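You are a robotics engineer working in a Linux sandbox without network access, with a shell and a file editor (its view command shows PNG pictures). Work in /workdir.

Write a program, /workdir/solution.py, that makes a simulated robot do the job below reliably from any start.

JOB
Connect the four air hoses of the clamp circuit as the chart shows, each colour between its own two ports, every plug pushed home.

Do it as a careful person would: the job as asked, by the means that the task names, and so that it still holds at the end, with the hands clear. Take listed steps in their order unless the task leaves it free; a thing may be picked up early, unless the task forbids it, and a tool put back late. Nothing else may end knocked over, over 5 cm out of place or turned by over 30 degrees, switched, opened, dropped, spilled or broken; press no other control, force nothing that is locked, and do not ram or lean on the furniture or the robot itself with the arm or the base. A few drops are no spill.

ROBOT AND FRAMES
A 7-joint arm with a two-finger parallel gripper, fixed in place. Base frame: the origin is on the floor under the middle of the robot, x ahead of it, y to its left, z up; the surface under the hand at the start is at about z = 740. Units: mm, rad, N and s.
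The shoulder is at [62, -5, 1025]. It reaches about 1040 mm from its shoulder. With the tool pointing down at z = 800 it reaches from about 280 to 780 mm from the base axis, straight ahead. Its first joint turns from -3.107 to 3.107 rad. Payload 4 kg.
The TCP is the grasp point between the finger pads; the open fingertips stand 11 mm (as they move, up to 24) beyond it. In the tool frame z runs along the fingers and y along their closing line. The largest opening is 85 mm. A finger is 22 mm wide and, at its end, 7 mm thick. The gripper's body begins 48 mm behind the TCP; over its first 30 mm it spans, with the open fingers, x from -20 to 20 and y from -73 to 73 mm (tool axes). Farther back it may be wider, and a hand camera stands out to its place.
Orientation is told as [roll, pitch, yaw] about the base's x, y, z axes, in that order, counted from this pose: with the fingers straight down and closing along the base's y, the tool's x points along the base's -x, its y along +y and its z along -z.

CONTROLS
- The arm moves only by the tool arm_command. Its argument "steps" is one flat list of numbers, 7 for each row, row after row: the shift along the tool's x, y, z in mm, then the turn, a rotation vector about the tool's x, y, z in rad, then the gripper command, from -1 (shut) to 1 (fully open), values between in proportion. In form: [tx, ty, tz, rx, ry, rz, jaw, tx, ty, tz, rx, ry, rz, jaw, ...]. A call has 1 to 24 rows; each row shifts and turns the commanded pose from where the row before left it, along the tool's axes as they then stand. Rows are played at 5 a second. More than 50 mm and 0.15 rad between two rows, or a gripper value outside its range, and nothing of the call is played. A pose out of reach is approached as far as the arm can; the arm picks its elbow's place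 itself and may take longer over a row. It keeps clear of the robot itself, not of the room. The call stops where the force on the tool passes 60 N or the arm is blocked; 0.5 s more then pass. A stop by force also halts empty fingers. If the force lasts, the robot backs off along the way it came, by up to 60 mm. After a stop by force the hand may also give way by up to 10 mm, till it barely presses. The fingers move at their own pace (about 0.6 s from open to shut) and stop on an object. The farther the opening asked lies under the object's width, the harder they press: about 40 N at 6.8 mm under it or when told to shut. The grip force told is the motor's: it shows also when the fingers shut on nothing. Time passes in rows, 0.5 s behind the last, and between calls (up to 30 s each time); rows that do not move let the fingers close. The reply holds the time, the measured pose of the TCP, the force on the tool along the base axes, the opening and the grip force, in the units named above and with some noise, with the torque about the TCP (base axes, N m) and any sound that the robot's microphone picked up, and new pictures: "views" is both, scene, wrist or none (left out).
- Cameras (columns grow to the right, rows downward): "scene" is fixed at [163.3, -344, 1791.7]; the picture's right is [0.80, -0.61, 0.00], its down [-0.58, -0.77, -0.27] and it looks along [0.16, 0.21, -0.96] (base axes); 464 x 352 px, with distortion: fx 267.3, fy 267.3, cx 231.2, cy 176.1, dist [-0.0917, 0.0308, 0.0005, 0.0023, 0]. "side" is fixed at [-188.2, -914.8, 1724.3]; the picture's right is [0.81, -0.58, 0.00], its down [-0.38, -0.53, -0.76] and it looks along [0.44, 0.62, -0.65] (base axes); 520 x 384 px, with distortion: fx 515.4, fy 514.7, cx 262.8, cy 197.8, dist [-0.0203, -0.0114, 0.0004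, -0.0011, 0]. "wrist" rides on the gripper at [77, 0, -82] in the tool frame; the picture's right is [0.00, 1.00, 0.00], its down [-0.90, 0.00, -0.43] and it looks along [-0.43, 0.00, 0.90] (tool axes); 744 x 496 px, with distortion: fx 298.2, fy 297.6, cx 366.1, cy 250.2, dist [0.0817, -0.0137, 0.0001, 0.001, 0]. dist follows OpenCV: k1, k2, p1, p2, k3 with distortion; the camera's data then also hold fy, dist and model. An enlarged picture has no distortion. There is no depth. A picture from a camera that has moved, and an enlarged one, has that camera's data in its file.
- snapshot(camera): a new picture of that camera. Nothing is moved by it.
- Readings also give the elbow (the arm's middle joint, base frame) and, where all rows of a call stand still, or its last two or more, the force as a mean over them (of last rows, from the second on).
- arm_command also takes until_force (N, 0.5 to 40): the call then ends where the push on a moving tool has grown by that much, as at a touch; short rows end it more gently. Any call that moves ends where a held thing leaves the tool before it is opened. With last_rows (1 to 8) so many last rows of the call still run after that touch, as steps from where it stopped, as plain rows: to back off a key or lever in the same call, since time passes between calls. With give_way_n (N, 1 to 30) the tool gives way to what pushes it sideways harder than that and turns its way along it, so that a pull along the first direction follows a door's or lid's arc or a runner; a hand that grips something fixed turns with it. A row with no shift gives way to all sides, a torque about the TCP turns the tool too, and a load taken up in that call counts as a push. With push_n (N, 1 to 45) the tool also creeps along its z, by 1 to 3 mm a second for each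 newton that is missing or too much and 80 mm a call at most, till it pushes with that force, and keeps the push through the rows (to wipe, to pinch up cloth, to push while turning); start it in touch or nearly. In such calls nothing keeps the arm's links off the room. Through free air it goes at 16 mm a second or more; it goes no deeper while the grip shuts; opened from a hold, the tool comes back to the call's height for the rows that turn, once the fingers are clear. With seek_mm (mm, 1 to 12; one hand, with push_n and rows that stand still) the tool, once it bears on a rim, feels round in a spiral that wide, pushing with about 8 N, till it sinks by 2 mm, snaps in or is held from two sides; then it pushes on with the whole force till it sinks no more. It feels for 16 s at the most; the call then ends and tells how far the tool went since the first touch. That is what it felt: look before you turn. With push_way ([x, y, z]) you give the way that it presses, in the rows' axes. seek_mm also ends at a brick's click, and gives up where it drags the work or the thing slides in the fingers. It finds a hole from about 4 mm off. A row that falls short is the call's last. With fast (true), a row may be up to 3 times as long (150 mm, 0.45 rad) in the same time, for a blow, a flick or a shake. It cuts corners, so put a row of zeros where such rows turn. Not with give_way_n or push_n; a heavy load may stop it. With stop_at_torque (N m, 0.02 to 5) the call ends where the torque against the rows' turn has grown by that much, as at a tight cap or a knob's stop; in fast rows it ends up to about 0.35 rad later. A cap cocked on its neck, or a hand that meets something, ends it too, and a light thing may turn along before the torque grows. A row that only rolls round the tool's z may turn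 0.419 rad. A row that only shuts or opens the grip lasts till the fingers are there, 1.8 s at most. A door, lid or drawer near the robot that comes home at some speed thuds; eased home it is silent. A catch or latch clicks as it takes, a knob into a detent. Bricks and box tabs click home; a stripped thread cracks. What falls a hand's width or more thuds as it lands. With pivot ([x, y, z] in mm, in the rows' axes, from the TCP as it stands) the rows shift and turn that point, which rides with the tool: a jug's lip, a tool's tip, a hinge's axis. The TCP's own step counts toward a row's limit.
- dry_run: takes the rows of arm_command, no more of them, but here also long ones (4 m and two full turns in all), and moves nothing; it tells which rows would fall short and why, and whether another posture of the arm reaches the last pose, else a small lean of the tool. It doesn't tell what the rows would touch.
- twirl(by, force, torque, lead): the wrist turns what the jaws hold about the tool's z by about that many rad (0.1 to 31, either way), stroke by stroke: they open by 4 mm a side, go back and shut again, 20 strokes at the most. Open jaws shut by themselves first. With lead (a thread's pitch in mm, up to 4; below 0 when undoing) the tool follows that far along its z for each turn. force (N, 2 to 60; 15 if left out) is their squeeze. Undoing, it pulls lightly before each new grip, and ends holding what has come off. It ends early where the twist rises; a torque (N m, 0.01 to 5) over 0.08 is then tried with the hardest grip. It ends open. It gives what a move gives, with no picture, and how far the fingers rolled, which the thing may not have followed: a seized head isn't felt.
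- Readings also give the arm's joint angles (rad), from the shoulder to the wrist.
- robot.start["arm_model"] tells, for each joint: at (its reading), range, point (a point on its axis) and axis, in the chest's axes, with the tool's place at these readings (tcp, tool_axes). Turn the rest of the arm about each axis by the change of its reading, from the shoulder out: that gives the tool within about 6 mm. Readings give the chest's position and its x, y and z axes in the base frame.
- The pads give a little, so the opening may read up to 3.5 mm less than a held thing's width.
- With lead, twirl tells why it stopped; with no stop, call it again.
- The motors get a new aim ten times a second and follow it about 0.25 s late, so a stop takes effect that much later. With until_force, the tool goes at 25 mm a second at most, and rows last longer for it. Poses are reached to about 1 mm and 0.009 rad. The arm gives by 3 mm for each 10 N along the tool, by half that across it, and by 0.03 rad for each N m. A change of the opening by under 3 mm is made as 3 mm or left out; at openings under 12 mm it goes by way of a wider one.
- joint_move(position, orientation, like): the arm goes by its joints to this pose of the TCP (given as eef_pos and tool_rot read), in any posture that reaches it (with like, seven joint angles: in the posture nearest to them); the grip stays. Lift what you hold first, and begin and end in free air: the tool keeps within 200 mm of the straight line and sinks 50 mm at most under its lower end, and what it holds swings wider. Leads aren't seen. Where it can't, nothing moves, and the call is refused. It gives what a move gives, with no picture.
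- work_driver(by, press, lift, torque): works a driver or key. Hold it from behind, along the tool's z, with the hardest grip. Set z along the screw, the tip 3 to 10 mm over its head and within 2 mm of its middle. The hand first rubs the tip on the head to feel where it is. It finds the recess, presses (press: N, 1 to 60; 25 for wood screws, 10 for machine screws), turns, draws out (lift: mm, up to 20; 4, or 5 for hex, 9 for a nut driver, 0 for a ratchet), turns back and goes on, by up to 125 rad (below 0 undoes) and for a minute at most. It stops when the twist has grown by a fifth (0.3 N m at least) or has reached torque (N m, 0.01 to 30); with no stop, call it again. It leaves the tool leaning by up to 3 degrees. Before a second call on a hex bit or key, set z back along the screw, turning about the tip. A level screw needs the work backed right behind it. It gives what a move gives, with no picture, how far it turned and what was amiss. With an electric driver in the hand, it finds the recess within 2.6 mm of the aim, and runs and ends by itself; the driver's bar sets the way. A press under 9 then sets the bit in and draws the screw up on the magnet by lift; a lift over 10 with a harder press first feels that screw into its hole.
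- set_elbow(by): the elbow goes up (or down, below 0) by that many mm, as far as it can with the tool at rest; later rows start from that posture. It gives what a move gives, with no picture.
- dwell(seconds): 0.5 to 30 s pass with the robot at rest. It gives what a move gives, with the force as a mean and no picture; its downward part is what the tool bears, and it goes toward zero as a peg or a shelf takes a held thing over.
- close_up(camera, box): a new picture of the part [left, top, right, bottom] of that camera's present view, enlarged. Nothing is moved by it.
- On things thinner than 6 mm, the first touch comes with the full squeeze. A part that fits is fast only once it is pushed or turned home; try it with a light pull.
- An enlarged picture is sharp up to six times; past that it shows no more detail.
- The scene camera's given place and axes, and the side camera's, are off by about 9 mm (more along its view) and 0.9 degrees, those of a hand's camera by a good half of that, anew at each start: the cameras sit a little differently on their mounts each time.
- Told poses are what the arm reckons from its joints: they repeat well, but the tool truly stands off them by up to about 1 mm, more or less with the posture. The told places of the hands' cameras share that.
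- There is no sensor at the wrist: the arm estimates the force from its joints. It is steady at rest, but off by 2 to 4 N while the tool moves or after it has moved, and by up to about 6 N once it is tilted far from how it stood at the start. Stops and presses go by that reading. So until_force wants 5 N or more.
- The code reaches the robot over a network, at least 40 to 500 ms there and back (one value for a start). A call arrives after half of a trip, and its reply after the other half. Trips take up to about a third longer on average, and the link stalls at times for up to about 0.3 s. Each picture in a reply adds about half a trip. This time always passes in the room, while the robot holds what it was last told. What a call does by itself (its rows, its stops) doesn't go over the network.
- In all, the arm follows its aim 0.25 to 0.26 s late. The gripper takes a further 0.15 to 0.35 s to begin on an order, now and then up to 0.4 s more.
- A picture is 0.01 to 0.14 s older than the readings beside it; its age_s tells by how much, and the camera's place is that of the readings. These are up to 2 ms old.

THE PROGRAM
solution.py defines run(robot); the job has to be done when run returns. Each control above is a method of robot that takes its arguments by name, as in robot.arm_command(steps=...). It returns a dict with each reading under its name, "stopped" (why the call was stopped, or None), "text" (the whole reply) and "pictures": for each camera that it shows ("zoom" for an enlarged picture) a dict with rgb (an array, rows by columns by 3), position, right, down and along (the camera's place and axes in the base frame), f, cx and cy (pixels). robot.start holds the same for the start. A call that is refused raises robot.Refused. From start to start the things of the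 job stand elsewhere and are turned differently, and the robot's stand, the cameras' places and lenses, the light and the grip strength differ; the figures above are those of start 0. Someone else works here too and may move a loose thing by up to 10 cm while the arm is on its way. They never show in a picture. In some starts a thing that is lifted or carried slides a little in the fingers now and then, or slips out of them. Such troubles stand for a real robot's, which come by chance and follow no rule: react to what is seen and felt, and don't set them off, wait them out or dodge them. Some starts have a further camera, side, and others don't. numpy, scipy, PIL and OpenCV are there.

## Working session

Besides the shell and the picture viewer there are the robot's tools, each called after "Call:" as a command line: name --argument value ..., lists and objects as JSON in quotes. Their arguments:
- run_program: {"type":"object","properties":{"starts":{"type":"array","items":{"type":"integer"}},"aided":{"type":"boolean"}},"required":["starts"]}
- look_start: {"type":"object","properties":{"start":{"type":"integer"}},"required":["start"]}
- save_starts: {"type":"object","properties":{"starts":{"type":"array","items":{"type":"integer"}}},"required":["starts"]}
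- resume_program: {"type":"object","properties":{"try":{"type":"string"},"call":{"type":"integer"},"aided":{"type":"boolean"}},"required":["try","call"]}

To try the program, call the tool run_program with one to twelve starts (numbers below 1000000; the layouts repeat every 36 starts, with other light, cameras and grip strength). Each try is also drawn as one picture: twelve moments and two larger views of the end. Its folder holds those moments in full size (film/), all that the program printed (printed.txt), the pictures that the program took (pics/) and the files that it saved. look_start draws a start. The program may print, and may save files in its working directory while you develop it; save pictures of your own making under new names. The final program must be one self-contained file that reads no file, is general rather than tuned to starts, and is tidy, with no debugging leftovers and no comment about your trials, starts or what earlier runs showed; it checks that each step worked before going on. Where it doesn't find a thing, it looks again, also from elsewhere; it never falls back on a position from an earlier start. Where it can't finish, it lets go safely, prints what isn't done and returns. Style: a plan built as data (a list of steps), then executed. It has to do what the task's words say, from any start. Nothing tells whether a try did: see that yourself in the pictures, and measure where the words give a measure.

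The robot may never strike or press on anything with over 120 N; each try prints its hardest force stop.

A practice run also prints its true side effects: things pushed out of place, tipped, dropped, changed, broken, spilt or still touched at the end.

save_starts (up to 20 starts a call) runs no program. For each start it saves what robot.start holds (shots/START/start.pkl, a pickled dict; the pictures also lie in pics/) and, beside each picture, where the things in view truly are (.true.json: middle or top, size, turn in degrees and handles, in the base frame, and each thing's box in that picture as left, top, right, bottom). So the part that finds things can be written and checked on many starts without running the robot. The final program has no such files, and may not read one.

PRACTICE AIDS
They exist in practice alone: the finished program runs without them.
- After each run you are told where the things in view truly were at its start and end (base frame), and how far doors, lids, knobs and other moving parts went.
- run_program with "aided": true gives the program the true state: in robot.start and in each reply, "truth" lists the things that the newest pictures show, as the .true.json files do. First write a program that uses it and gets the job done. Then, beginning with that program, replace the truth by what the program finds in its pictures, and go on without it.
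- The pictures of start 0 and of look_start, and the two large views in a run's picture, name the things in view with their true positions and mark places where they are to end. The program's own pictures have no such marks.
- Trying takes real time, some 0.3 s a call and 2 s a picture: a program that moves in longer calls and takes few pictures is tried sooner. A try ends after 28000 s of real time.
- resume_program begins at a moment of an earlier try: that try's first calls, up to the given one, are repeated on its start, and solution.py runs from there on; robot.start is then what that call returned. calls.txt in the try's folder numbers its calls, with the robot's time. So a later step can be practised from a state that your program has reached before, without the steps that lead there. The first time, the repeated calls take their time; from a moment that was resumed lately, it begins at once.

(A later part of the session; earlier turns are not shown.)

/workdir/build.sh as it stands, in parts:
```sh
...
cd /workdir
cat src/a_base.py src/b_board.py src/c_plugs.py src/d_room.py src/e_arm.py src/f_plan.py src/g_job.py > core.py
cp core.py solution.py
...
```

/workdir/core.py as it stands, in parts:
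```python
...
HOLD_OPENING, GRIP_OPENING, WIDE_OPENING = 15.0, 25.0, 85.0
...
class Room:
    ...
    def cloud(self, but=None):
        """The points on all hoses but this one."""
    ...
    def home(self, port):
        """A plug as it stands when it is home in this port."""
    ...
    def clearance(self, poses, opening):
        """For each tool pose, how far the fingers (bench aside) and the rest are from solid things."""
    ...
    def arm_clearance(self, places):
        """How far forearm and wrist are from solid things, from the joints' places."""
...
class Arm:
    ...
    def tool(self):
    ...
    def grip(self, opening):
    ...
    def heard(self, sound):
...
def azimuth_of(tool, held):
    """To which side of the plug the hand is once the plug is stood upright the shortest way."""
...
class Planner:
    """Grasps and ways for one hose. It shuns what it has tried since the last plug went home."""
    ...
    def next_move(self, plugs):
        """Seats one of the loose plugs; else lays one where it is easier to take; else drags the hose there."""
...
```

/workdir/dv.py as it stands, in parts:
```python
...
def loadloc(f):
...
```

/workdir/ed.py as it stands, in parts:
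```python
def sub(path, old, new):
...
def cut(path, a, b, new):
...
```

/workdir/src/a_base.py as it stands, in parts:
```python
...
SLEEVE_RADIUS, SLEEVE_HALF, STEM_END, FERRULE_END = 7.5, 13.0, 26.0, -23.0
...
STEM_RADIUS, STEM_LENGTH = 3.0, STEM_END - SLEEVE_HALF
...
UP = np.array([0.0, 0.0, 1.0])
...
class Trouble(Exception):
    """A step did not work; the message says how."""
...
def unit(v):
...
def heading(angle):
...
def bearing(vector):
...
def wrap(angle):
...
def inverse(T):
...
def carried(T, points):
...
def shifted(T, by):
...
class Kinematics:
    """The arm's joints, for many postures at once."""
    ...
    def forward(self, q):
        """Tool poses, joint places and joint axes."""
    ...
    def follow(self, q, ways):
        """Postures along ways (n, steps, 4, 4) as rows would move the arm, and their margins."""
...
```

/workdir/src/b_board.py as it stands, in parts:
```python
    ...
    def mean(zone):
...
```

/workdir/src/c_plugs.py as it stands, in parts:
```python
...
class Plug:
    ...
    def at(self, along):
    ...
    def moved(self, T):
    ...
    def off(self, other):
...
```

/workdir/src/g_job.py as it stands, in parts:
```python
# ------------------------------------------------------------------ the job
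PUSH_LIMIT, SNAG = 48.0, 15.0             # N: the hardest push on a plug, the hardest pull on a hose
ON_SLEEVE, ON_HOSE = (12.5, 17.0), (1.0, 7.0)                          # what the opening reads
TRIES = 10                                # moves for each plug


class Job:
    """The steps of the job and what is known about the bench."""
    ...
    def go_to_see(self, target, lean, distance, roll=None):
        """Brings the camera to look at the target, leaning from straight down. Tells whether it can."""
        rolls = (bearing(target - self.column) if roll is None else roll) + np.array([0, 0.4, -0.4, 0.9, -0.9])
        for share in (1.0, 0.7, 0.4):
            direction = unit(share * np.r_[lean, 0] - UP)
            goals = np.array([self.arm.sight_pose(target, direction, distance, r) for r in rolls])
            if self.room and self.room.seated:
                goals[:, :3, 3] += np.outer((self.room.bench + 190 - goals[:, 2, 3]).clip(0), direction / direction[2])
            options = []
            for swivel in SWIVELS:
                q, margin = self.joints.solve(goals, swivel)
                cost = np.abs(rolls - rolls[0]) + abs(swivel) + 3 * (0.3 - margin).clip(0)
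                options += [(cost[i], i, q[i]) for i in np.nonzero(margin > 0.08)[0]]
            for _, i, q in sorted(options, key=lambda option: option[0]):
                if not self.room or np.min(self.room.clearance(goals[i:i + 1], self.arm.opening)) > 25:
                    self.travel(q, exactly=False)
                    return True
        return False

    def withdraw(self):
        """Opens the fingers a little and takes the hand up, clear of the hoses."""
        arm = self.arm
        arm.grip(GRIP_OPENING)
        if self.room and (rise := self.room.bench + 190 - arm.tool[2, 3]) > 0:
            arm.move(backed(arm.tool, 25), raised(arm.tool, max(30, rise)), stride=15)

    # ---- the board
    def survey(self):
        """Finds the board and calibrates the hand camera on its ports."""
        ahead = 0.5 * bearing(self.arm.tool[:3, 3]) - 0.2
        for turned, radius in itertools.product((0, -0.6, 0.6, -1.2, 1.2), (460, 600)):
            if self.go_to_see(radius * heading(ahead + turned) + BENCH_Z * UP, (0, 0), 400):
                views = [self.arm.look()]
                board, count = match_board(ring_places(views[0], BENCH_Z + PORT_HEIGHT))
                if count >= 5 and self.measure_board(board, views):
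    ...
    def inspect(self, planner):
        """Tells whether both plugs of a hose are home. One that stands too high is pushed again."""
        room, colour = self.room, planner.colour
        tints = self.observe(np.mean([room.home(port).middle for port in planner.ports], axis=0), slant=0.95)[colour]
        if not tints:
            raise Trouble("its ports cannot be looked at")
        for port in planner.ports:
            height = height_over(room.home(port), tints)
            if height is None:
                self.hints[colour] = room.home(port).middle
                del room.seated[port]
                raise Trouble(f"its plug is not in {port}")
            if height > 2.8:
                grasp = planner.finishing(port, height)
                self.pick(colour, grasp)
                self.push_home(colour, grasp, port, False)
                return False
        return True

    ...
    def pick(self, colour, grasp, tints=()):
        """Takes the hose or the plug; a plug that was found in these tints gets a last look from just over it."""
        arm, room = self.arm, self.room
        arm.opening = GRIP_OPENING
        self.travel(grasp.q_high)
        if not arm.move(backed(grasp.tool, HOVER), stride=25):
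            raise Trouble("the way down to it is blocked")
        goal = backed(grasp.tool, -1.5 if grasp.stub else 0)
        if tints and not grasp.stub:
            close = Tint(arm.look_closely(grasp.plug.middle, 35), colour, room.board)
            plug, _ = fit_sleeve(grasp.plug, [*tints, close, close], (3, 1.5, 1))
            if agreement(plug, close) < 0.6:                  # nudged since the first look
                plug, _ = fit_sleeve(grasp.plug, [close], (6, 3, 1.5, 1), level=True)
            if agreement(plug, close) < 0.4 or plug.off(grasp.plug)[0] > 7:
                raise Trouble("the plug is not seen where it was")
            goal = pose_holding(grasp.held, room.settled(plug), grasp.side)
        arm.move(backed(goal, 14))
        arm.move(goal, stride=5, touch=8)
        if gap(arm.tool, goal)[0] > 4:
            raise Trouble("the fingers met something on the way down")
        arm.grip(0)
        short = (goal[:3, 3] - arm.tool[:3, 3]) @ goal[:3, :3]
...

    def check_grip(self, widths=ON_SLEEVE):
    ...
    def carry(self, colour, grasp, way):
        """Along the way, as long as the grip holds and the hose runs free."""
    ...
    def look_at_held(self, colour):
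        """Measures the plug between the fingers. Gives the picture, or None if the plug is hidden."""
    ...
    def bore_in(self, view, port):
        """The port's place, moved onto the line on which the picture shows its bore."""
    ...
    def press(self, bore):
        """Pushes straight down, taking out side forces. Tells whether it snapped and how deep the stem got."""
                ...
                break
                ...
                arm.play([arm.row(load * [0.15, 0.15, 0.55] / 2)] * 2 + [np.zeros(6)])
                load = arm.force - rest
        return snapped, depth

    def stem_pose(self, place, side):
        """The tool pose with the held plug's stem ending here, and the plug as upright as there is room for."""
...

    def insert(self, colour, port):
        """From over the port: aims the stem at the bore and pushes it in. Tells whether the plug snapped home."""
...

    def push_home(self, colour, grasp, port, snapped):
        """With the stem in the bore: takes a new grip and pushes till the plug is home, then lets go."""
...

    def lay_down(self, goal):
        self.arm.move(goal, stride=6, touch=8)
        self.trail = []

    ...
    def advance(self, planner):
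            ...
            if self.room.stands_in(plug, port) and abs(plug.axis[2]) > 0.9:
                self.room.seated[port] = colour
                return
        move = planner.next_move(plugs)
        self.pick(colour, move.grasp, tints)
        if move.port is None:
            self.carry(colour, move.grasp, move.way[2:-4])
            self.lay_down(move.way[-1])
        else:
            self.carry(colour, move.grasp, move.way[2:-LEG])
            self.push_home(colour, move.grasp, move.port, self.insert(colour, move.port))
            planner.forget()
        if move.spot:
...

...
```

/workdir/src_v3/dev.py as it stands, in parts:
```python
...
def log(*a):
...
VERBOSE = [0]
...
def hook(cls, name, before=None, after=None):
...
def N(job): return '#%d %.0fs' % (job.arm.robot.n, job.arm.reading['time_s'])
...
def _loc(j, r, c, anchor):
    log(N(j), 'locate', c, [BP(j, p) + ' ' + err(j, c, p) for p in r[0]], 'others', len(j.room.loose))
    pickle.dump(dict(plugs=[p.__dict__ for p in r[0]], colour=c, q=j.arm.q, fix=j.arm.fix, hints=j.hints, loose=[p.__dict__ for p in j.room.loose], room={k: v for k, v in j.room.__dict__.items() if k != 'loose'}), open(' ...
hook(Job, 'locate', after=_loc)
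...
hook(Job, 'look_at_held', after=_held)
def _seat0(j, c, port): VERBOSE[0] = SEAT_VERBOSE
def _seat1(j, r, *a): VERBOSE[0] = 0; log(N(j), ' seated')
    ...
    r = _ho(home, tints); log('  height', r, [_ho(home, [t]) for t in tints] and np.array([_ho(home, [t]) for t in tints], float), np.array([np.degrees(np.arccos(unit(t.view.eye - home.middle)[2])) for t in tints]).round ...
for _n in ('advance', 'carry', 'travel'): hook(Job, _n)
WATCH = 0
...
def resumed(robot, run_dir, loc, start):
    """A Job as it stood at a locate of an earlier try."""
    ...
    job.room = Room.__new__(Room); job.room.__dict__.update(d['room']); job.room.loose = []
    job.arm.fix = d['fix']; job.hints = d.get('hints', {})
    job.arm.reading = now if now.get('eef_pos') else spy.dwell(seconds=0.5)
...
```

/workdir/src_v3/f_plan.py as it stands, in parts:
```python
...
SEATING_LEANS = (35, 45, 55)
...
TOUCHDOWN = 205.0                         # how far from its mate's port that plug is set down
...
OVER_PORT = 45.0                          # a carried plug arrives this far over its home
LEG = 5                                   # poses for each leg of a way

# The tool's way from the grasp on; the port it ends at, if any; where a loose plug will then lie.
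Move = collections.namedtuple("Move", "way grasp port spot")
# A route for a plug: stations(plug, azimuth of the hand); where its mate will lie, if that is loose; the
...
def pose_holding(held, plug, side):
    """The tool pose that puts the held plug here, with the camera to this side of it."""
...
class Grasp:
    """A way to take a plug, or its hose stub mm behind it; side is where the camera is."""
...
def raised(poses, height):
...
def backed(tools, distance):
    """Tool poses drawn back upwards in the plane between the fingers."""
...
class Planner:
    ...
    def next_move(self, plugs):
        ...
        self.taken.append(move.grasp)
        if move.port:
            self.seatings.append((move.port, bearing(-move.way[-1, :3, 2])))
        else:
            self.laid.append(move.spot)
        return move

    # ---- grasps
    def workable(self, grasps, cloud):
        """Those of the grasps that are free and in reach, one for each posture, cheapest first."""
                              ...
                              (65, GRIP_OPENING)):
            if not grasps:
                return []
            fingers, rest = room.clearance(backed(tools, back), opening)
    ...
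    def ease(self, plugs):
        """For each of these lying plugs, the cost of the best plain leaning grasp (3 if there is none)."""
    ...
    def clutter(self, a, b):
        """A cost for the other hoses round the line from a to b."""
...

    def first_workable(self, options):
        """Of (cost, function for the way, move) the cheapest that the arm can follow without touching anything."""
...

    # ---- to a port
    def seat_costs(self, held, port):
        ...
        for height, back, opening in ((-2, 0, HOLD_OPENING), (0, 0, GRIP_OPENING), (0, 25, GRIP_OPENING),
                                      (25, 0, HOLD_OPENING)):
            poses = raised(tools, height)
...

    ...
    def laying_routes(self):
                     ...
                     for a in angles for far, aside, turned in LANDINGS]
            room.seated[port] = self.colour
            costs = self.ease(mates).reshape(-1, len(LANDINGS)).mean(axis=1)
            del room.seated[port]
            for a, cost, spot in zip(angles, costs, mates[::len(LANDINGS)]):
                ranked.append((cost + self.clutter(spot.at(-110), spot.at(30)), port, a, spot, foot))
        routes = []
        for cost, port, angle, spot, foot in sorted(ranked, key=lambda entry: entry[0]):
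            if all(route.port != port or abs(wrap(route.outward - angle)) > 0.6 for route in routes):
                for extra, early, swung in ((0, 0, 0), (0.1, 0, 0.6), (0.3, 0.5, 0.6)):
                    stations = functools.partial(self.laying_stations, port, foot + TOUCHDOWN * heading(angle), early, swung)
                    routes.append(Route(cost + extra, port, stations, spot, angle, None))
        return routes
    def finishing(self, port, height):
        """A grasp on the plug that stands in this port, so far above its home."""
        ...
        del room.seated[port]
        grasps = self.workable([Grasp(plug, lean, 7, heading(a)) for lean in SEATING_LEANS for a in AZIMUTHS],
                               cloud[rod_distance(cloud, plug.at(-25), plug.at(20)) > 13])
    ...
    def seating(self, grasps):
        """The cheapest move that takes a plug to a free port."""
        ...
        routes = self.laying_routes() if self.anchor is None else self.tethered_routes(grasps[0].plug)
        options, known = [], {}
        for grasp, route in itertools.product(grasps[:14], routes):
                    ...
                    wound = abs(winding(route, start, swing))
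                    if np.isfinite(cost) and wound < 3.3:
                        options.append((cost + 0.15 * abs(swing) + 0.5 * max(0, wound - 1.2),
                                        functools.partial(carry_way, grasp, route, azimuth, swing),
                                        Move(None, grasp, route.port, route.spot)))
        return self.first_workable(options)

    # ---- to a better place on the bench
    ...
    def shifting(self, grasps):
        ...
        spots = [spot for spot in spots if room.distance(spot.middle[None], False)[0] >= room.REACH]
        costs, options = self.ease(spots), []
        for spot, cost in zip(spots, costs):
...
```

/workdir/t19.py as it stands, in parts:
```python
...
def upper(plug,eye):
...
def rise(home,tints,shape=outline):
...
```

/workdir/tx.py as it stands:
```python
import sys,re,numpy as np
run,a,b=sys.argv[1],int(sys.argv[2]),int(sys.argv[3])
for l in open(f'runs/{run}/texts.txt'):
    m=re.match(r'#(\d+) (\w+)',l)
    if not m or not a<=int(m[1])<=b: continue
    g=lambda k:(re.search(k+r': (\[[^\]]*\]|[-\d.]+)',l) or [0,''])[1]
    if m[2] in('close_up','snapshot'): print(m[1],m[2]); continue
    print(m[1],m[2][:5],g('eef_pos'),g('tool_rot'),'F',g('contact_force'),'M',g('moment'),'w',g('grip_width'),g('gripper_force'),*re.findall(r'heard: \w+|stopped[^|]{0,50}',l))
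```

```bash
cd /workdir && cp -r src src_v4 && python3 t27.py runs/020_start4 runs/020_start10 runs/020_start3 runs/020_start5 > before_B.txt; cat before_B.txt | cut -c1-170
cat > e2.py <<'EOF'
from ed import *
f='f_plan.py'
sub(f,'''LEG = 5                                   # poses for each leg of a way
''','''LEG = 5                                   # poses for each leg of a way
POOR = 2.5                                # the cost of a move that is hardly worth making
''')
sub(f,'''Move = collections.namedtuple("Move", "way grasp port spot")''','''Move = collections.namedtuple("Move", "cost way grasp port spot")''')
sub(f,'''        if move.port:
            self.seatings.append((move.port, bearing(-move.way[-1, :3, 2])))
        else:
            self.laid.append(move.spot)
        return move
''','''        if move.port is None:
            self.laid.append(move.spot)
        return move
''')
cut(f,'''    def first_workable(self, options):''','''    # ---- to a port''','''    def prospect(self, spot):
        """What it will cost to seat a plug from this spot, with its mate home."""
        grasps = [Grasp(spot, lean, 7, UP) for lean in SEATING_LEANS]
        move = self.seating(self.workable(grasps, self.room.cloud(but=self.colour)))
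        return min(move.cost, POOR) if move else POOR

    def first_workable(self, moves):
        """The cheapest move that the arm can follow without touching anything. Their ways come as functions."""
        room, joints = self.room, self.joints
        moves = sorted(moves, key=lambda move: move.cost)
        for start in range(0, min(len(moves), 2000), 100):
            some = moves[start:start + 100]
            ways = np.array([move.way() for move in some])
            trails, margins = joints.follow(np.array([move.grasp.q for move in some]), ways)
            for i in np.argsort([move.cost for move in some] + 3 * (0.3 - margins).clip(0)):
                if margins[i] > 0.08 and room.arm_clearance(joints.forward(trails[i])[1]).min() > 8:
                    fingers, rest = room.clearance(ways[i, 2:-3], HOLD_OPENING)
                    if fingers.min() > 1 and rest.min() > 5:
                        return some[i]._replace(way=ways[i])
        return None

''')
sub(f,'''                                      (25, 0, HOLD_OPENING)):''','''                                      (25, 0, HOLD_OPENING), (50, 0, HOLD_OPENING), (75, 0, HOLD_OPENING)):''')
sub(f,'''                for extra, early, swung in ((0, 0, 0), (0.1, 0, 0.6), (0.3, 0.5, 0.6)):
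                    stations = functools.partial(self.laying_stations, port, foot + TOUCHDOWN * heading(angle), early, swung)
''','''                room.seated[port] = self.colour
                cost += 0.5 * self.prospect(spot)
                del room.seated[port]
                tip = foot + TOUCHDOWN * heading(angle)
                for extra, early, swung in ((0, 0, 0), (0.1, 0, 0.6), (0.3, 0.5, 0.6)):
                    stations = functools.partial(self.laying_stations, port, tip, early, swung)
''')
sub(f,'''                    if np.isfinite(cost) and wound < 3.3:
                        options.append((cost + 0.15 * abs(swing) + 0.5 * max(0, wound - 1.2),
                                        functools.partial(carry_way, grasp, route, azimuth, swing),
                                        Move(None, grasp, route.port, route.spot)))
        return self.first_workable(options)
''','''                    if np.isfinite(cost) and wound < 2.0 + 0.1 * self.rounds:
                        way = functools.partial(carry_way, grasp, route, azimuth, swing)
                        moves.append(Move(cost + 0.15 * abs(swing) + 0.5 * max(0, wound - 1.2),
                                          way, grasp, route.port, route.spot))
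        return self.first_workable(moves)
''')
sub(f,'''        options, known = [], {}''','''        moves, known = [], {}''')
i=open('src/f_plan.py').read()
j=i.index("        costs, options = self.ease(spots), []")
i=i[:j]+'''        eases, ranked, moves = self.ease(spots), [], []
        for spot, cost in zip(spots, eases):
            beside = [c for other, c in zip(spots, eases) if other.off(spot)[0] < 1 and other.off(spot)[1] < 0.6]
            cost += np.mean(beside) + self.clutter(spot.at(-90), spot.at(30))
            cost += sum(far < 50 and turned < 0.8 for far, turned in map(spot.off, [grasps[0].plug, *self.laid]))
            far, turned = grasps[0].plug.off(spot)
            ranked.append((cost + far / 300 + 0.25 * turned, spot))
        for rank, (cost, spot) in enumerate(sorted(ranked, key=lambda entry: entry[0])):
            if anchor is not None:
                cost += 0.5 * (self.prospect(spot) if rank < 20 else POOR)
            moves += [Move(g.cost + cost, functools.partial(self.shift_way, g, spot), g, None, spot) for g in grasps[:8]]
        return self.first_workable(moves)


'''
open('src/f_plan.py','w').write(i)
sub('g_job.py','''            self.carry(colour, move.grasp, move.way[2:-LEG])
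''','''            self.carry(colour, move.grasp, move.way[2:-LEG])
            planner.seatings.append((move.port, bearing(-move.way[-1, :3, 2])))
''')
EOF
python3 e2.py && ./build.sh && python3 t27.py runs/020_start4 runs/020_start10 runs/020_start3 runs/020_start5 > after_B.txt; echo; cat after_B.txt | cut -c1-170
```

```text
(no output)
```

```bash
cd /workdir && cat before_B.txt after_B.txt; ls runs/020_start4 | head -30; cat dv.py
```

```text
calls.txt
film
film.png
loc028.pkl
loc087.pkl
loc101.pkl
loc1012.pkl
loc1054.pkl
loc1071.pkl
loc1086.pkl
loc1104.pkl
loc1123.pkl
loc1145.pkl
loc244.pkl
loc265.pkl
loc327.pkl
loc389.pkl
loc412.pkl
loc453.pkl
loc599.pkl
loc621.pkl
loc644.pkl
loc668.pkl
loc714.pkl
loc765.pkl
loc786.pkl
loc839.pkl
loc859.pkl
loc877.pkl
loc900.pkl
import json,cv2,pickle,glob,numpy as np
from core import *
from mont import mont
np.set_printoptions(precision=2,suppress=True,linewidth=200)
def pic(f):
    j=json.load(open(f[:-4]+'.json')); j['rgb']=cv2.imread(f)[:,:,::-1]; return j
def loadloc(f):
    d=pickle.load(open(f,'rb')); r=Room.__new__(Room); r.__dict__.update(d['room']); mk=lambda p:Plug(p['middle'],p['axis'])
    r.loose=[mk(p) for p in d['loose']]; d['plugs']=[mk(p) for p in d['plugs']]; d['room']=r; return d
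def draw(view,plug,im=None,col=(255,0,255)):
    im=np.ascontiguousarray(view.rgb[:,:,::-1].clip(0,255).astype(np.uint8)) if im is None else im
    for p in view.pixels(np.r_[outline(plug,view.eye)[0],plug.at(np.array([26.,-23]))]): cv2.circle(im,tuple(int(round(x)) for x in p),1,col,-1)
    return im
def mount_of(run):
    st=View(pic(run+'/pics/000_wrist.png')); return st
import re
def zooms(run):
    "call number -> zoom picture"
    calls=[int(l.split()[0][1:]) for l in open(f'runs/{run}/texts.txt') if l.startswith('#') and l.split()[1]=='close_up']
    return dict(zip(calls,sorted(glob.glob(f'runs/{run}/pics/*_zoom.png'),key=lambda f:int(f.split('/')[-1].split('_')[0]))))
```

```bash
cd /workdir && cat > t40.py <<'EOF'
from dv import *
import time,sys
np.set_printoptions(precision=0)
C={'yellow':('OUT','PUSH'),'blue':('AIR','P'),'green':('B','PULL'),'red':('A','IN')}
def BP(room,p):
    q=p.moved(inverse(room.board)); return f"{q.middle[:2]} h{np.degrees(bearing(q.axis)):.0f}"
for run in sys.argv[1:]:
    s=int(run.split('start')[1]); st=pickle.load(open(f'shots/{s%36}/start.pkl','rb')); J=Kinematics(st)
    for f in sorted(glob.glob(f'runs/{run}/loc???.pkl'))[:12]:
        d=loadloc(f); n=int(f[-7:-4]); room=d['room']; c=d['colour']; pl=Planner(room,J,c,C[c])
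        if not d['plugs'] or not pl.free_ports: continue
        t=time.time()
        try: m=pl.next_move(d['plugs'])
        except Trouble as e: print(run,n,c,BP(room,d['plugs'][0]),e); continue
        w=''
        if m.port:
            w='%s az %.0f'%(m.port,np.degrees(bearing(room.board[:3,:3].T@-m.way[-1,:3,2])))
            if pl.anchor is not None:
                P=m.way[:,:3,3]+m.way[:,:3,:3]@m.grasp.held.middle
                az=np.unwrap([azimuth_of(T,m.grasp.held) for T in m.way]); b=np.unwrap([bearing(pl.anchor-p) for p in P]); phi=b-az-np.pi; phi-=phi[0]-wrap(phi[0])
                w+=' phi %s'%np.degrees(phi[[9,-6]])
        print(run[4:],n,c[0],BP(room,m.grasp.plug),'stub %.0f lean %.0f'%(m.grasp.stub,np.degrees(np.arctan2(m.grasp.held.axis[0],m.grasp.held.axis[2]))),w or 'SHIFT',BP(room,m.spot) if m.spot else '','c %.1f'%getattr(m,'cost',0),'%.1fs'%(time.time()-t),flush=True)
EOF
(python3 t40.py 020_start4 020_start10 > a.txt 2>&1 &  python3 t40.py 020_start3 020_start5 > b.txt 2>&1; wait); cat a.txt b.txt
```

```text
start4 28 y [ -96. -338.] h73 stub 0 lean 45 OUT az 105 [ -15. -339.] h-95 c 2.4 3.4s
start4 87 y [   9. -322.] h-120 stub 0 lean 90 SHIFT [   5. -330.] h-0 c 1.7 17.0s
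start4 101 y [  11. -324.] h-114 stub 0 lean 90 SHIFT [   5. -330.] h-0 c 1.6 16.6s
start4 244 b [  85. -363.] h66 stub 0 lean 110 SHIFT [   5. -330.] h30 c 1.5 9.0s
start4 265 b [   4. -329.] h25 stub 0 lean 45 AIR az -180 [ 57. 289.] h75 c 2.3 4.9s
start4 327 b [ 50. 291.] h111 stub 0 lean 45 P az 150 phi [-33. 114.]  c 0.9 0.7s
start4 389 g [134. 244.] h-88 stub 0 lean 90 SHIFT [115. 235.] h-30 c 0.8 8.6s
start4 412 g [182. 257.] h-39 stub 0 lean 45 PULL az 165 [  10. -353.] h-115 c 4.6 7.6s
start4 453 g [  33. -326.] h-143 stub 0 lean 45 SHIFT [  60. -375.] h-90 c 2.3 19.6s
start4 599 g [  72. -323.] h167 stub 0 lean 90 SHIFT [  60. -375.] h-90 c 2.7 18.3s
start4 621 g [ 133. -307.] h-133 stub 0 lean 110 SHIFT [ -50. -330.] h-120 c 4.0 18.6s
start4 644 g [ -45. -333.] h-175 stub 0 lean 90 SHIFT [ -50. -330.] h-120 c 2.4 19.0s
start10 26 y [ -84. -329.] h102 stub 0 lean 45 OUT az 105 [   0. -340.] h-90 c 1.6 3.7s
start10 68 y [  25. -321.] h-115 stub 0 lean 55 PUSH az -60 phi [34. 98.]  c 2.3 0.4s
start10 114 b [ 134. -312.] h106 stub 0 lean 90 SHIFT [ 115. -330.] h30 c 1.0 9.7s
start10 137 b [ 115. -330.] h29 stub 0 lean 35 AIR az 165 [ 99. 271.] h60 c 2.6 4.4s
start10 176 b [ 92. 238.] h92 stub 45 lean 90 SHIFT [-105.  255.] h150 c 2.9 15.8s
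start10 197 b [-102.  241.] h162 stub 0 lean 35 P az -30 phi [-29. -66.]  c 1.0 1.4s
start10 241 g [ 41. 273.] h-87 stub 0 lean 45 B az -135 [176. 108.] h50 c 5.7 5.1s
start10 285 g [167. 101.] h10 stub 0 lean 45 PULL az -105 phi [26. 22.]  c 5.7 1.2s
start10 328 r [-130.  281.] h-118 stub 0 lean 55 IN az 120 [ 175. -110.] h0 c 6.4 3.1s
start10 370 r [ 131. -156.] h60 stub 53 lean 70 SHIFT [-105. -240.] h150 c 6.1 11.0s
start10 393 r [ -80. -280.] h-139 stub 0 lean 45 A az 60 phi [24.  5.]  c 3.3 1.4s
start3 26 y [ -67. -290.] h55 stub 0 lean 35 OUT az 60 [-112. -299.] h-130 c 1.1 3.9s
start3 71 y [ -23. -318.] h-66 stub 0 lean 35 PUSH az -75 phi [-32. 113.]  c 0.9 1.4s
start3 82 y [ -25. -319.] h-69 stub 0 lean 45 PUSH az -75 phi [-30. 113.]  c 0.9 1.1s
start3 127 b [ 226. -298.] h69 stub 0 lean 90 SHIFT [ 185. -375.] h-0 c 1.1 6.6s
start3 148 b [ 184. -376.] h6 stub 0 lean 35 P az 60 [-112. -134.] h-130 c 4.5 6.6s
start3 188 b [-109.   11.] h158 stub 0 lean 35 P az -120 phi [49. 24.]  c 0.6 0.9s
start3 233 g [108. 252.] h-90 stub 0 lean 35 PULL az -105 [171. -44.] h60 c 3.8 5.1s
start3 275 g [166. -54.] h13 stub 0 lean 70 SHIFT [ 185. -330.] h30 c 1.7 19.0s
start3 296 g [ 181. -329.] h-46 stub 0 lean 90 SHIFT [ 185. -330.] h30 c 0.9 19.2s
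start3 339 r [-130.  229.] h-111 stub 0 lean 35 IN az 75 [-112. -244.] h-130 c 4.5 3.3s
start3 385 r [-119. -231.] h-178 stub 0 lean 45 A az 45 phi [44. 20.]  c 2.2 0.8s
start3 443 b [-5. 88.] h76 stub 127 lean 90 SHIFT [-105.  255.] h150 c 3.8 22.4s
start5 27 y [ -43. -351.] h57 stub 0 lean 35 OUT az 60 [   0. -340.] h-90 c 1.3 3.3s
start5 66 y [ -22. -318.] h-65 stub 0 lean 45 PUSH az -60 phi [-33.  98.]  c 1.0 1.0s
start5 108 b [ 128. -352.] h82 stub 0 lean 45 AIR az 165 [ 72. 285.] h70 c 2.9 4.1s
start5 147 b [ 72. 238.] h103 stub 47 lean 90 SHIFT [-105.  255.] h150 c 2.9 14.6s
start5 169 b [-104.  251.] h157 stub 0 lean 45 P az -30 phi [-26. -66.]  c 1.3 0.7s
start5 214 g [142. 259.] h-94 stub 0 lean 90 SHIFT [185. 255.] h-30 c 0.9 6.4s
start5 238 g [131. 256.] h-24 stub 0 lean 35 PULL az -150 [ 218. -308.] h-40 c 3.1 5.6s
start5 279 g [ 214. -318.] h-69 stub 0 lean 90 SHIFT [ 185. -330.] h30 c 1.1 18.9s
start5 442 r [ 32. 286.] h-87 stub 0 lean 90 SHIFT [-105.  255.] h-60 c 0.9 13.0s
start5 465 r [-57. 278.] h-72 stub 0 lean 35 IN az 105 [-112. -244.] h-130 c 4.9 2.9s
start5 508 r [-126. -239.] h-170 stub 0 lean 70 SHIFT [-105. -240.] h150 c 4.1 11.5s
start5 531 r [-108. -237.] h167 stub 0 lean 35 A az 0 phi [63. 65.]  c 2.2 1.6s
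```

```bash
cd /workdir && cat > e3.py <<'EOF'
from ed import *
f='g_job.py'
sub(f,'''PUSH_LIMIT, SNAG = 48.0, 15.0             # N: the hardest push on a plug, the hardest pull on a hose
''','''PUSH_LIMIT, SNAG, TOUCH = 48.0, 15.0, 8.0 # N: the hardest push on a plug, the hardest pull on a hose, a touch
CLEAR = 250.0                             # over the bench: higher than a connected hose can be lifted
''')
cut(f,'''    def withdraw(self):''','''    # ---- the board''','''    def rise(self, touch=TOUCH):
        """Straight up over the hoses. Tells whether nothing held the hand back."""
        arm = self.arm
        arm.move(raised(arm.tool, max(0, self.room.bench + CLEAR - arm.tool[2, 3])), stride=15, touch=touch)
        return not arm.held_back

    def withdraw(self):
        """Opens the fingers a little and takes the hand up; sideways first if a hose lies over it."""
        arm, room = self.arm, self.room
        arm.grip(GRIP_OPENING)
        if arm.tool[2, 3] > room.bench + CLEAR - 10:
            return
        arm.move(backed(arm.tool, 25), stride=15, touch=TOUCH)
        low = arm.tool
        if self.rise():
            return
        slack = raised(low, max(0, arm.tool[2, 3] - low[2, 3] - 30))
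        for angle in bearing(-low[:3, 2]) + np.array([0.5, -0.5, 0, 1]) * np.pi:
            way = np.array([shifted(slack, far * heading(angle)) for far in range(0, 131, 10)])
            free = np.minimum(*room.clearance(way, GRIP_OPENING)) > 4
            arm.move(slack, stride=15, touch=SNAG)
            arm.move(way[free[1:].cumprod().sum()], stride=15, touch=TOUCH)
            aside = arm.tool
            if not arm.held_back and self.rise():
                return
            arm.move(aside, stride=15, touch=SNAG)
        arm.move(slack, stride=15, touch=SNAG)
        self.rise(touch=40)

''')
cut(f,'''            if height > 2.8:''','''        return True

    # ---- handling''','''            if height > 2.5:
                self.finish(planner, port, height)
                return False
''')
sub(f,'''        arm.move(goal, stride=5, touch=8)
        if gap''','''        arm.move(goal, stride=5, touch=TOUCH)
        if gap''')
sub(f,'''                load = arm.force - rest
        return snapped, depth''','''                load, snapped = arm.force - rest, snapped or arm.heard("snap")
        self.check_grip()
        return snapped, depth''')
cut(f,'''    def insert(self, colour, port):''','''    def lay_down(self, goal):''','''    def sweep(self, port, side, count):
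        """Wipes the top of the port with the stem, in case a hose lies on it; each count goes another way."""
        arm, top, cloud = self.arm, self.room.ports[port], self.room.cloud()
        near = cloud[np.linalg.norm(cloud - top, axis=1) < 25]
        out = heading(bearing(near.mean(axis=0) - top if len(near) else -side) + (0, 0.5, -0.5, 1)[count % 4] * np.pi)
        for far in (22, 12):
            way = [self.stem_pose(top + share * far * out + height * UP, side)
                   for share, height in ((0, 20), (-1, 20), (-1, 1.5), (1, 1.5))]
            fingers, rest = self.room.clearance(np.array(way), HOLD_OPENING)
            if fingers.min() > 0 and rest.min() > 4:
                arm.move(*way, stride=8, touch=TOUCH)
                arm.move(raised(arm.tool, 6), self.stem_pose(top + 9 * UP, side), stride=8, touch=TOUCH)
                return

    def insert(self, colour, port, side):
        """From over the port: aims the stem at the bore and pushes it in. Tells whether the plug snapped home."""
        arm, bore, towards = self.arm, self.room.ports[port], unit(side * [1, 1, 0])
        self.look_at_held(colour)
        for count, (further, aside) in enumerate(AIMS):
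            if count % 3 == 2:
                self.sweep(port, side, count // 3)
            arm.move(self.stem_pose(bore + 7 * UP, side), stride=12, touch=10)
            bore = self.bore_in(self.look_at_held(colour), port)
            aim = bore + further * towards + aside * np.cross(UP, towards) + 3 * UP
            for _ in range(3):
                if np.linalg.norm(carried(arm.tool, self.held.at(STEM_END)) - aim) > 0.8:
                    arm.move(self.stem_pose(aim, side))
            snapped, depth = self.press(bore)
            if snapped:
                return True
            if depth > 4 and self.look_at_held(colour) is not None:
                sleeve = self.held.moved(arm.tool).at(SLEEVE_HALF) - bore
                if np.linalg.norm(sleeve[:2]) < 3.5 and sleeve[2] < STEM_LENGTH - 3:
                    return False
            arm.move(raised(arm.tool, max(0, depth) + 4), stride=12)
        raise Trouble("the stem did not find the bore")

    def push_again(self, colour, grasp, port, side):
        """With the stem in the bore: takes a new grip and pushes. Tells whether the plug snapped home."""
        arm, home = self.arm, self.room.home(port)
        short = carried(arm.tool, self.held.middle)[2] - home.middle[2] if self.look_at_held(colour) else 5.0
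        arm.grip(GRIP_OPENING)
        arm.move(raised(pose_holding(grasp.held, home, side), np.clip(short, 0, 7)))
        arm.grip(0)
        self.taken = self.held = grasp.held
        self.check_grip()
        return self.press(self.room.ports[port])[0]

    def holds_fast(self):
        """Whether the plug stays in its port under a light pull; if not, it is left in the hand over the port."""
        arm, start = self.arm, self.arm.tool
        arm.move(raised(start, STEM_LENGTH + 7), stride=5, touch=SNAG)
        self.check_grip()
        return arm.held_back and arm.move(start, stride=5)

    def seat(self, colour, grasp, port, inside=False):
        """Gets the held plug home from over the port or from inside it, and lets go."""
        arm, side = self.arm, -self.arm.tool[:3, 2]
        for count in range(4):
            snapped = self.press(self.room.ports[port])[0] if inside else self.insert(colour, port, side)
            if snapped or self.push_again(colour, grasp, port, side) or self.holds_fast():
                break
            self.sweep(port, side, count)
            inside = False
        else:
            raise Trouble(f"its plug does not go home in {port}")
        self.room.seated[port], self.trail = colour, []
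        arm.grip(GRIP_OPENING)
        arm.move(shifted(arm.tool, 45 * side), stride=12, touch=SNAG)

    def finish(self, planner, port, height):
        """Takes a plug that stands in this port, so far above its home, and seats it."""
        self.room.seated.pop(port, None)
        self.hints[planner.colour] = self.room.home(port).middle
        grasp = planner.finishing(port, height)
        self.pick(planner.colour, grasp)
        self.seat(planner.colour, grasp, port, inside=True)

''')
sub(f,'''        self.arm.move(goal, stride=6, touch=8)''','''        self.arm.move(goal, stride=6, touch=TOUCH)''')
sub(f,'''                self.room.seated[port] = colour
                return
        move =''','''                return self.finish(planner, port, plug.middle[2] - self.room.home(port).middle[2])
        move =''')
sub(f,'''            self.push_home(colour, move.grasp, move.port, self.insert(colour, move.port))
''','''            self.seat(colour, move.grasp, move.port)
''')
sub(f,'''TRIES = 10                                # moves for each plug
''','''TRIES = 10                                # moves for each plug
# Where a stem is aimed, push after push: mm from the bore towards the hand and to its left.
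AIMS = [(0, 0), (0, 0), (0, 0), (2.5, 0), (-2.5, 0), (0, 0), (5, 0), (-5, 0), (0, 2), (0, -2)]
''')
f='f_plan.py'
sub(f,'''        del room.seated[port]
        grasps = self.workable([Grasp(plug''','''        grasps = self.workable([Grasp(plug''')
sub(f,'''        room.seated[port] = self.colour
        if not grasps:
            raise Trouble(f"its plug in''','''        if not grasps:
            raise Trouble(f"its plug in''')
sub(f,"if rank < 20 else POOR","if rank < 14 else POOR")
f='dev.py'
sub(f,"def _seat0(j, c, port):","def _seat0(j, *a):")
sub(f,"fix=j.arm.fix, hints","fix=j.arm.fix, offsets=j.arm.offsets, hints")
sub(f,"job.arm.fix = d['fix'];","job.arm.fix = d['fix']; job.arm.offsets = d.get('offsets', np.zeros(7));")
sub(f,"for _n in ('advance', 'carry', 'travel'): hook(Job, _n)","""for _n in ('advance', 'carry', 'travel', 'seat'): hook(Job, _n)
for _n in ('sweep', 'push_again', 'holds_fast', 'finish'): hook(Job, _n, after=lambda j, r, *a, _n=_n: log(N(j), ' ' + _n.upper(), r))
hook(Job, 'rise', after=lambda j, r, *a, **k: r or log(N(j), ' RISE HELD', j.arm.tool[:3, 3], j.arm.force))""")
EOF
python3 e3.py && ./build.sh && cat src/peek.py && python3 tx.py 020_start4 135 141 && python3 tx.py 020_start10 93 99 && ./show.sh runs/020_start3 170 | head -70
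```

```text
exec(open('/workdir/src/dev.py').read())
def peek(robot, tag, radius=200):
    r = robot.dwell(seconds=0.5); p = np.array(r['eef_pos']) + [0, 0, 0]
    ims = []
    for cam in ('side', 'scene'):
        v = View(robot.snapshot(camera=cam)['pictures'][cam])
        c = v.pixels(p); h = radius * v.f[0] / v.depth(p)
        box = [int(x) for x in (c[0] - h * 1.2, c[1] - h, c[0] + h * 1.2, c[1] + h)]
        box = [max(0, box[0]), max(0, box[1]), min(v.size[0], box[2]), min(v.size[1], box[3])]
        robot.close_up(camera=cam, box=[int(b) for b in box])
    robot.snapshot(camera='wrist')
def run(robot):
    peek(robot, 'a')
135 arm_c [352.6, -513.7, 821.0] [-0.005, -0.853, 0.264] F [3.0, -2.1, -1.0] M [-0.13, -0.36, -0.05] w 14.8 35.6
136 arm_c [352.3, -513.7, 821.2] [-0.005, -0.853, 0.264] F [0.8, 1.4, -2.4] M [-0.07, -0.1, -0.01] w 24.8 0.0
137 arm_c [318.9, -520.7, 849.8] [0.005, -0.848, 0.256] F [1.3, 2.0, -2.1] M [-0.19, -0.02, -0.1] w 24.8 0.1
138 arm_c [319.0, -520.6, 849.5] [0.007, -0.848, 0.255] F [1.2, 2.0, -2.0] M [-0.19, -0.01, -0.12] w 24.8 0.0
139 arm_c [321.5, -519.5, 909.7] [-0.025, -0.869, 0.274] F [10.6, -3.4, -38.9] M [-1.13, -1.18, -0.02] w 23.2 0.2
140 arm_c [302.4, -537.1, 891.7] [-0.52, -0.728, 1.26] F [9.0, 5.4, -2.9] M [-0.26, 0.4, 0.01] w 24.4 0.0 stopped in row 9: the arm was blocked; the commanded pose
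141 joint [283.0, -527.8, 855.7] [-0.674, -0.607, 1.697] F [16.6, 4.0, -6.4] M [0.17, -0.22, -0.33] w 24.0 0.1 stopped: the arm was blocked; the commanded pose is now t
93 arm_c [529.0, -63.7, 823.6] [-0.009, -0.801, 2.1] F [4.2, 0.2, -3.5] M [0.49, 0.14, 0.04] w 14.8 47.6
94 arm_c [529.0, -63.7, 823.7] [-0.009, -0.801, 2.1] F [0.2, -1.3, -4.6] M [0.32, 0.14, 0.1] w 25.6 0.0
95 arm_c [543.4, -92.0, 854.1] [0.001, -0.798, 2.091] F [0.2, -1.3, -2.7] M [0.35, 0.2, -0.09] w 25.6 0.0
96 arm_c [543.3, -91.9, 854.0] [0.001, -0.798, 2.091] F [0.1, -1.3, -2.7] M [0.34, 0.2, -0.09] w 25.6 0.1
97 arm_c [537.1, -80.5, 892.7] [-0.009, -0.838, 2.079] F [2.0, 5.3, -12.0] M [-0.07, 0.14, 0.36] w 25.2 0.0 stopped in row 7: the arm was blocked; the commanded pose
98 arm_c [509.2, -119.8, 872.5] [-0.722, -0.648, 2.881] F [2.0, 8.5, -10.1] M [0.53, 0.18, -0.01] w 24.8 0.1 stopped in row 11: the arm was blocked; the commanded pos
99 joint [495.4, -120.7, 872.7] [-0.855, -0.506, 3.067] F [7.1, 12.3, -8.2] M [0.41, 0.06, -0.06] w 24.8 0.0 stopped: the force on the tool passed its limit at 65 N (
#17 41s True board [387.6 -100.5 740.4] -0.0 fix [5.9 5.2 -7.5] {'red': array([-90., 213.]), 'yellow': array([-101., -265.]), 'green': array([107., 252.]), 'blue': array(
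#26 63s locate yellow ['[-136.7 -241. 7.5] h55 t0 err [-0.4 -0.2 0.9]', '[-67.5 -289.6 7.5] h55 t0 err [-0.2 -0.8 0.9]'] others 0
 plan OUT az 60 from [-67.5 -289.6 7.5] h55 t0 lean 35 cost 0.2 spot [0.1 -340. 7.5] h-90 t0
#59 140s press True depth 14.8 peak 36
#71 162s locate yellow ['[-22.9 -318.1 10.1] h-66 t-13 err [-0.9 -0.9 1.1] tilt 82'] others 0
 plan PUSH az -75 from [-22.9 -318.1 10.1] h-66 t-13 lean 35 cost 0.5 spot None
 #74 TROUBLE in pick the plug is not seen where it was
#82 192s locate yellow ['[-24.8 -318.8 8.9] h-69 t-10 err [-0.9 -0.7 0.1] tilt 81'] others 1
 plan PUSH az -105 from [-24.8 -318.8 8.9] h-69 t-10 lean 45 cost 1.5 spot None
#105 239s press True depth 12.7 peak 20
 #110 joint_move {} stopped: the force on the tool passed its limit at 62 N (the readings are from [] [438.4, -265.8, 888.9] F [10.7, 10.6, -10.4] w 24.8
 #110 TROUBLE in inspect the arm did not get where it was sent
 height -0.6416554825449068 [-0.6 0. 1.1] [42. 18. 50.]
 height -0.09462315922980569 [-0.1 0. 2.1] [50. 25. 36.]
#119 266s inspect yellow True [[83.0, -99.0, 70.0], [0.0, -165.0, 70.0]]
#127 283s locate blue ['[148. -268.8 7.5] h70 t0 err [-1. -1. 0.9]', '[226. -297.9 7.5] h69 t0 err [-1.1 -1.2 0.9]'] others 0
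 plan SHIFT from [226. -297.9 7.5] h69 t0 lean 90 cost 0.2 spot [185. -375. 7.5] h-0 t0
#148 342s locate blue ['[152.9 -280.3 7.5] h22 t0 err [-0.4 -0.4 0.9]', '[184.2 -375.6 7.5] h6 t0 err [-1. -1.1 0.9]'] others 0
 plan AIR az 45 from [184.2 -375.6 7.5] h6 t0 lean 35 cost 0.2 spot [-100.4 -14.1 7.5] h-130 t0
#178 427s press True depth 13.7 peak 28
#188 443s locate blue ['[-109.2 10.8 11.9] h158 t-20 err [0.1 -0.1 0.8] tilt 70'] others 2
 plan P az -120 from [-109.2 10.8 11.9] h158 t-20 lean 35 cost 0.4 spot None
#214 494s press True depth 13.7 peak 19
 height -0.8605126927814646 [-0.1 0. -0.9] [54. 20. 40.]
 height -0.5244881628371565 [-0.1 0. -0.5] [42. 19. 52.]
#226 517s inspect blue True [[0.0, 1.0, 70.0], [12.0, 121.0, 70.0]]
#233 530s locate green ['[108.1 252.2 7.5] h-90 t0 err [-0.1 -0.9 0.9]', '[191.8 252.2 7.5] h-90 t0 err [-0.4 -0.9 0.9]'] others 0
 plan PULL az -105 from [108.1 252.2 7.5] h-90 t0 lean 35 cost 0.2 spot [171.4 -43.6 7.5] h60 t0
#262 612s press True depth 13.4 peak 28
#275 637s locate green ['[166.2 -53.8 9.8] h13 t-12 err [-0.8 -1.2 0.8] tilt 79'] others 0
 plan SHIFT from [166.2 -53.8 9.8] h13 t-12 lean 70 cost 0.3 spot [185. -330. 7.5] h30 t0
#296 698s locate green ['[181.2 -329.4 7.5] h-46 t0 err [-0.4 -1.2 -0.1]'] others 0
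 plan B az -135 from [181.2 -329.4 7.5] h-46 t0 lean 45 cost 0.8 spot None
#322 754s press True depth 13.0 peak 23
 height -0.19319840087389828 [0.9 0. -0.2] [55. 18. 41.]
 height -0.5470053639450132 [0.5 -1.8 -0.5] [32. 30. 49.]
#332 775s inspect green True [[85.0, -194.0, 70.0], [64.0, -24.0, 70.0]]
#339 789s locate red ['[-130.3 229. 7.5] h-111 t0 err [0. -0.8 0.9]', '[-52.5 197.9 7.5] h-111 t0 err [-0.2 -0.9 0.9]'] others 0
 plan IN az 75 from [-130.3 229. 7.5] h-111 t0 lean 35 cost 0.3 spot [-112.3 -244.1 7.5] h-130 t0
#368 873s press True depth 14.0 peak 29
 #373  {} stop 6: the force on the tool passed its limit at 78 N (the [] [358.2, -203.6, 925.6] F [-2.0, 0.1, -7.6] w 25.6
 #374 joint_move {} stopped: the force on the tool passed its limit at 81 N (the readings are from [] [319.3, -226.9, 877.1] F [-2.4, 1.8, -9.6] w 25.6
 #374 TROUBLE in locate the arm did not get where it was sent
 #377  {} stop 3: the force on the tool passed its limit at 72 N (the ['heard: pop'] [311.8, -196.4, 919.2] F [-0.3, -1.4, -3.1] w 25.6
 #378 joint_move {} stopped: ['heard: thud'] [332.2, -126.3, 1066.8] F [-1.9, -0.2, -3.0] w 25.6
#385 899s locate red ['[-118.6 -231.2 7.5] h-178 t0 err [-0.6 0.4 -0.1] tilt 85'] others 0
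 plan A az 45 from [-118.6 -231.2 7.5] h-178 t0 lean 45 cost 1.5 spot None
#410 957s press True depth 13.7 peak 19
 height 0.19369871291149376 [nan 0. 0.3] [54. 23. 36.]
 height -0.4732199909644934 [nan 0. -0.5] [40. 21. 52.]
#422 980s inspect red True [[0.0, -109.0, 70.0], [64.0, 27.0, 70.0]]
 height 0.06734715403478697 [0.1 0. 1.6] [43. 18. 50.]
 height -0.2156269493513241 [-0.2 nan 1.7] [50. 25. 36.]
#429 995s inspect yellow True [[84.0, -99.0, 70.0], [0.0, -164.0, 70.0]]
 height -0.8097002130050246 [-0.8 0. 1.4] [53. 20. 40.]
 height None [nan nan nan] [42. 18. 52.]
 #436 TROUBLE in inspect its plug is not in P
#443 1021s locate blue ['[-34.8 141.2 22. ] h68 t0 err [-0.5 -0.9 1.4]'] others 0
 plan SHIFT from [5.4 108.9 110.2] h61 t-38 stub 124 lean 90 cost 1.4 spot [60. 280. 7.5] h150 t0
 #450  {'until_force': 15.0} stop 2: the force on the tool changed by as much as was aske [] [398.5, 17.2, 865.1] F [0.9, -0.9, -10.1] w 2.4
 #450 TROUBLE in carry it caught on something
 #451  {'until_force': 15.0} stop 1: the force on the tool changed by as much as was aske ['heard: pop'] [398.0, 16.6, 871.3] F [0.1, -2.3, 0.9] w 2.4
#459 1055s locate blue ['[1. 103.3 70.3] h56 t-31 err [-0.5 -1.1 -0.1] tilt 60'] others 0
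 plan P az -120 from [1. 103.3 70.3] h56 t-31 lean 45 cost 0.6 spot None
#484 1100s press True depth 12.5 peak 23
 height None [nan nan nan] [53. 20. 40.]
 #495 TROUBLE in inspect its plug is not in AIR
#502 1130s locate blue ['[-46.2 141.6 21.4] h35 t-3 err [-0.2 -0. 0.7]'] others 0
 plan SHIFT from [-88.4 115.8 20.1] h40 t2 stub 50 lean 110 cost 0.9 spot [-105. -15. 7.5] h-90 t0
#523 1185s locate blue ['[-107.6 -12.2 9.7] h-103 t-4 err [-0.4 -1. 1. ] tilt 83'] others 0
```

```bash
cd /workdir && grep -n "def " src/g_job.py | tr '\n' ' ' && cat > src/w1.py <<'EOF'
exec(open('/workdir/src/dev.py').read())
CASES = {(319, -521): ('020_start4', 101, 4, {'OUT': 'yellow', 'PUSH': 'yellow'}),
         (543, -92): ('020_start10', 68, 10, {'OUT': 'yellow', 'PUSH': 'yellow'})}
def run(robot):
    p = np.array(robot.start['eef_pos'])
    case = min(CASES, key=lambda k: np.linalg.norm(p[:2] - k)); d, loc, s, seated = CASES[case]
    if np.linalg.norm(p[:2] - case) > 20:
        d, s = '020_start3', 3
        loc, seated = (82, {'OUT': 'yellow', 'PUSH': 'yellow'}) if robot.start['time_s'] < 400 else (339, {'IN': 'red'})
    job = resumed(robot, 'runs/' + d, loc, s); job.room.seated.update(seated)
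    VERBOSE[0] = 1
    job.withdraw()
    for cam in ('scene', 'wrist'): job.arm.robot.snapshot(camera=cam)
    print(open('log.txt').read()[-2500:])
EOF
./build.sh w1 && python3 tx.py 020_start3 105 110 && python3 tx.py 020_start3 368 374
```

```text
13:    def __init__(self, robot): 24:    def travel(self, q, exactly=True): 44:    def go_to_see(self, target, lean, distance, roll=None): 63:    def rise(self, touch=TOUCH): 69:    def withdraw(self): 93:    def survey(self): 105:    def measure_board(self, board, views): 122:    def read_chart(self): 134:    def take_hint(self, colour, views): 148:    def observe(self, target, slant=0.33): 162:    def loose_plugs(self, tints): 167:    def locate(self, colour, anchor): 192:    def inspect(self, planner): 210:    def pick(self, colour, grasp, tints=()): 237:    def check_grip(self, widths=ON_SLEEVE): 241:    def carry(self, colour, grasp, way): 251:    def look_at_held(self, colour): 259:    def bore_in(self, view, port): 268:    def press(self, bore): 287:    def stem_pose(self, place, side): 296:    def sweep(self, port, side, count): 310:    def insert(self, colour, port, side): 333:    def push_again(self, colour, grasp, port, side): 344:    def holds_fast(self): 351:    def seat(self, colour, grasp, port, inside=False): 366:    def finish(self, planner, port, height): 374:    def lay_down(self, goal): 378:    def put_back(self, colour): 387:    def advance(self, planner): 407:    def connect(self, *ports): 435:def run(robot): 105 arm_c [467.1, -217.1, 822.9] [-0.011, -0.761, 1.313] F [3.1, 0.3, -1.0] M [0.13, 0.05, -0.27] w 14.8 46.6
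106 arm_c [465.1, -218.2, 823.8] [0.005, -0.757, 1.302] F [-0.5, 0.4, -1.3] M [0.01, 0.01, -0.27] w 25.6 0.0
107 arm_c [456.5, -246.9, 855.4] [-0.002, -0.759, 1.304] F [0.8, 0.3, -3.1] M [0.11, 0.06, -0.38] w 25.2 0.0
108 arm_c [456.6, -246.9, 855.4] [0.0, -0.759, 1.302] F [0.7, 0.1, -2.8] M [0.11, 0.06, -0.39] w 25.2 0.0
109 arm_c [457.7, -244.2, 910.5] [-0.058, -0.773, 1.337] F [6.7, 9.9, -44.4] M [0.0, -1.97, -0.77] w 23.6 0.0
110 joint [438.4, -265.8, 888.9] [-0.485, -0.688, 2.071] F [10.7, 10.6, -10.4] M [0.06, -0.22, -0.66] w 24.8 0.1 stopped: the force on the tool passed its limit at 62 N (
368 arm_c [392.2, -193.3, 822.6] [-0.005, -0.676, -1.838] F [-2.9, -1.2, 1.9] M [-0.14, 0.01, -0.1] w 14.8 46.5
369 arm_c [392.2, -193.3, 822.7] [-0.005, -0.676, -1.838] F [-0.6, -1.7, -2.3] M [-0.14, -0.06, -0.07] w 25.6 0.1
370 arm_c [400.7, -166.0, 855.8] [-0.002, -0.674, -1.838] F [-2.7, -1.1, -0.6] M [-0.02, -0.46, 0.02] w 25.6 0.1
371 arm_c [400.4, -166.1, 855.6] [-0.004, -0.674, -1.838] F [-2.6, -1.2, -0.6] M [-0.01, -0.45, 0.01] w 25.6 0.2
372 arm_c [398.2, -166.1, 927.4] [-0.005, -0.705, -1.827] F [-2.9, -1.2, -10.9] M [-1.24, 0.28, 0.0] w 25.6 0.0
373 arm_c [358.2, -203.6, 925.6] [0.103, -0.766, -2.225] F [-2.0, 0.1, -7.6] M [-0.63, 0.52, 0.12] w 25.6 0.0 stopped in row 6: the force on the tool passed its limit 
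374 joint [319.3, -226.9, 877.1] [0.157, -0.658, -2.604] F [-2.4, 1.8, -9.6] M [-0.34, 0.73, 0.48] w 25.6 0.0 stopped: the force on the tool passed its limit at 81 N (
```

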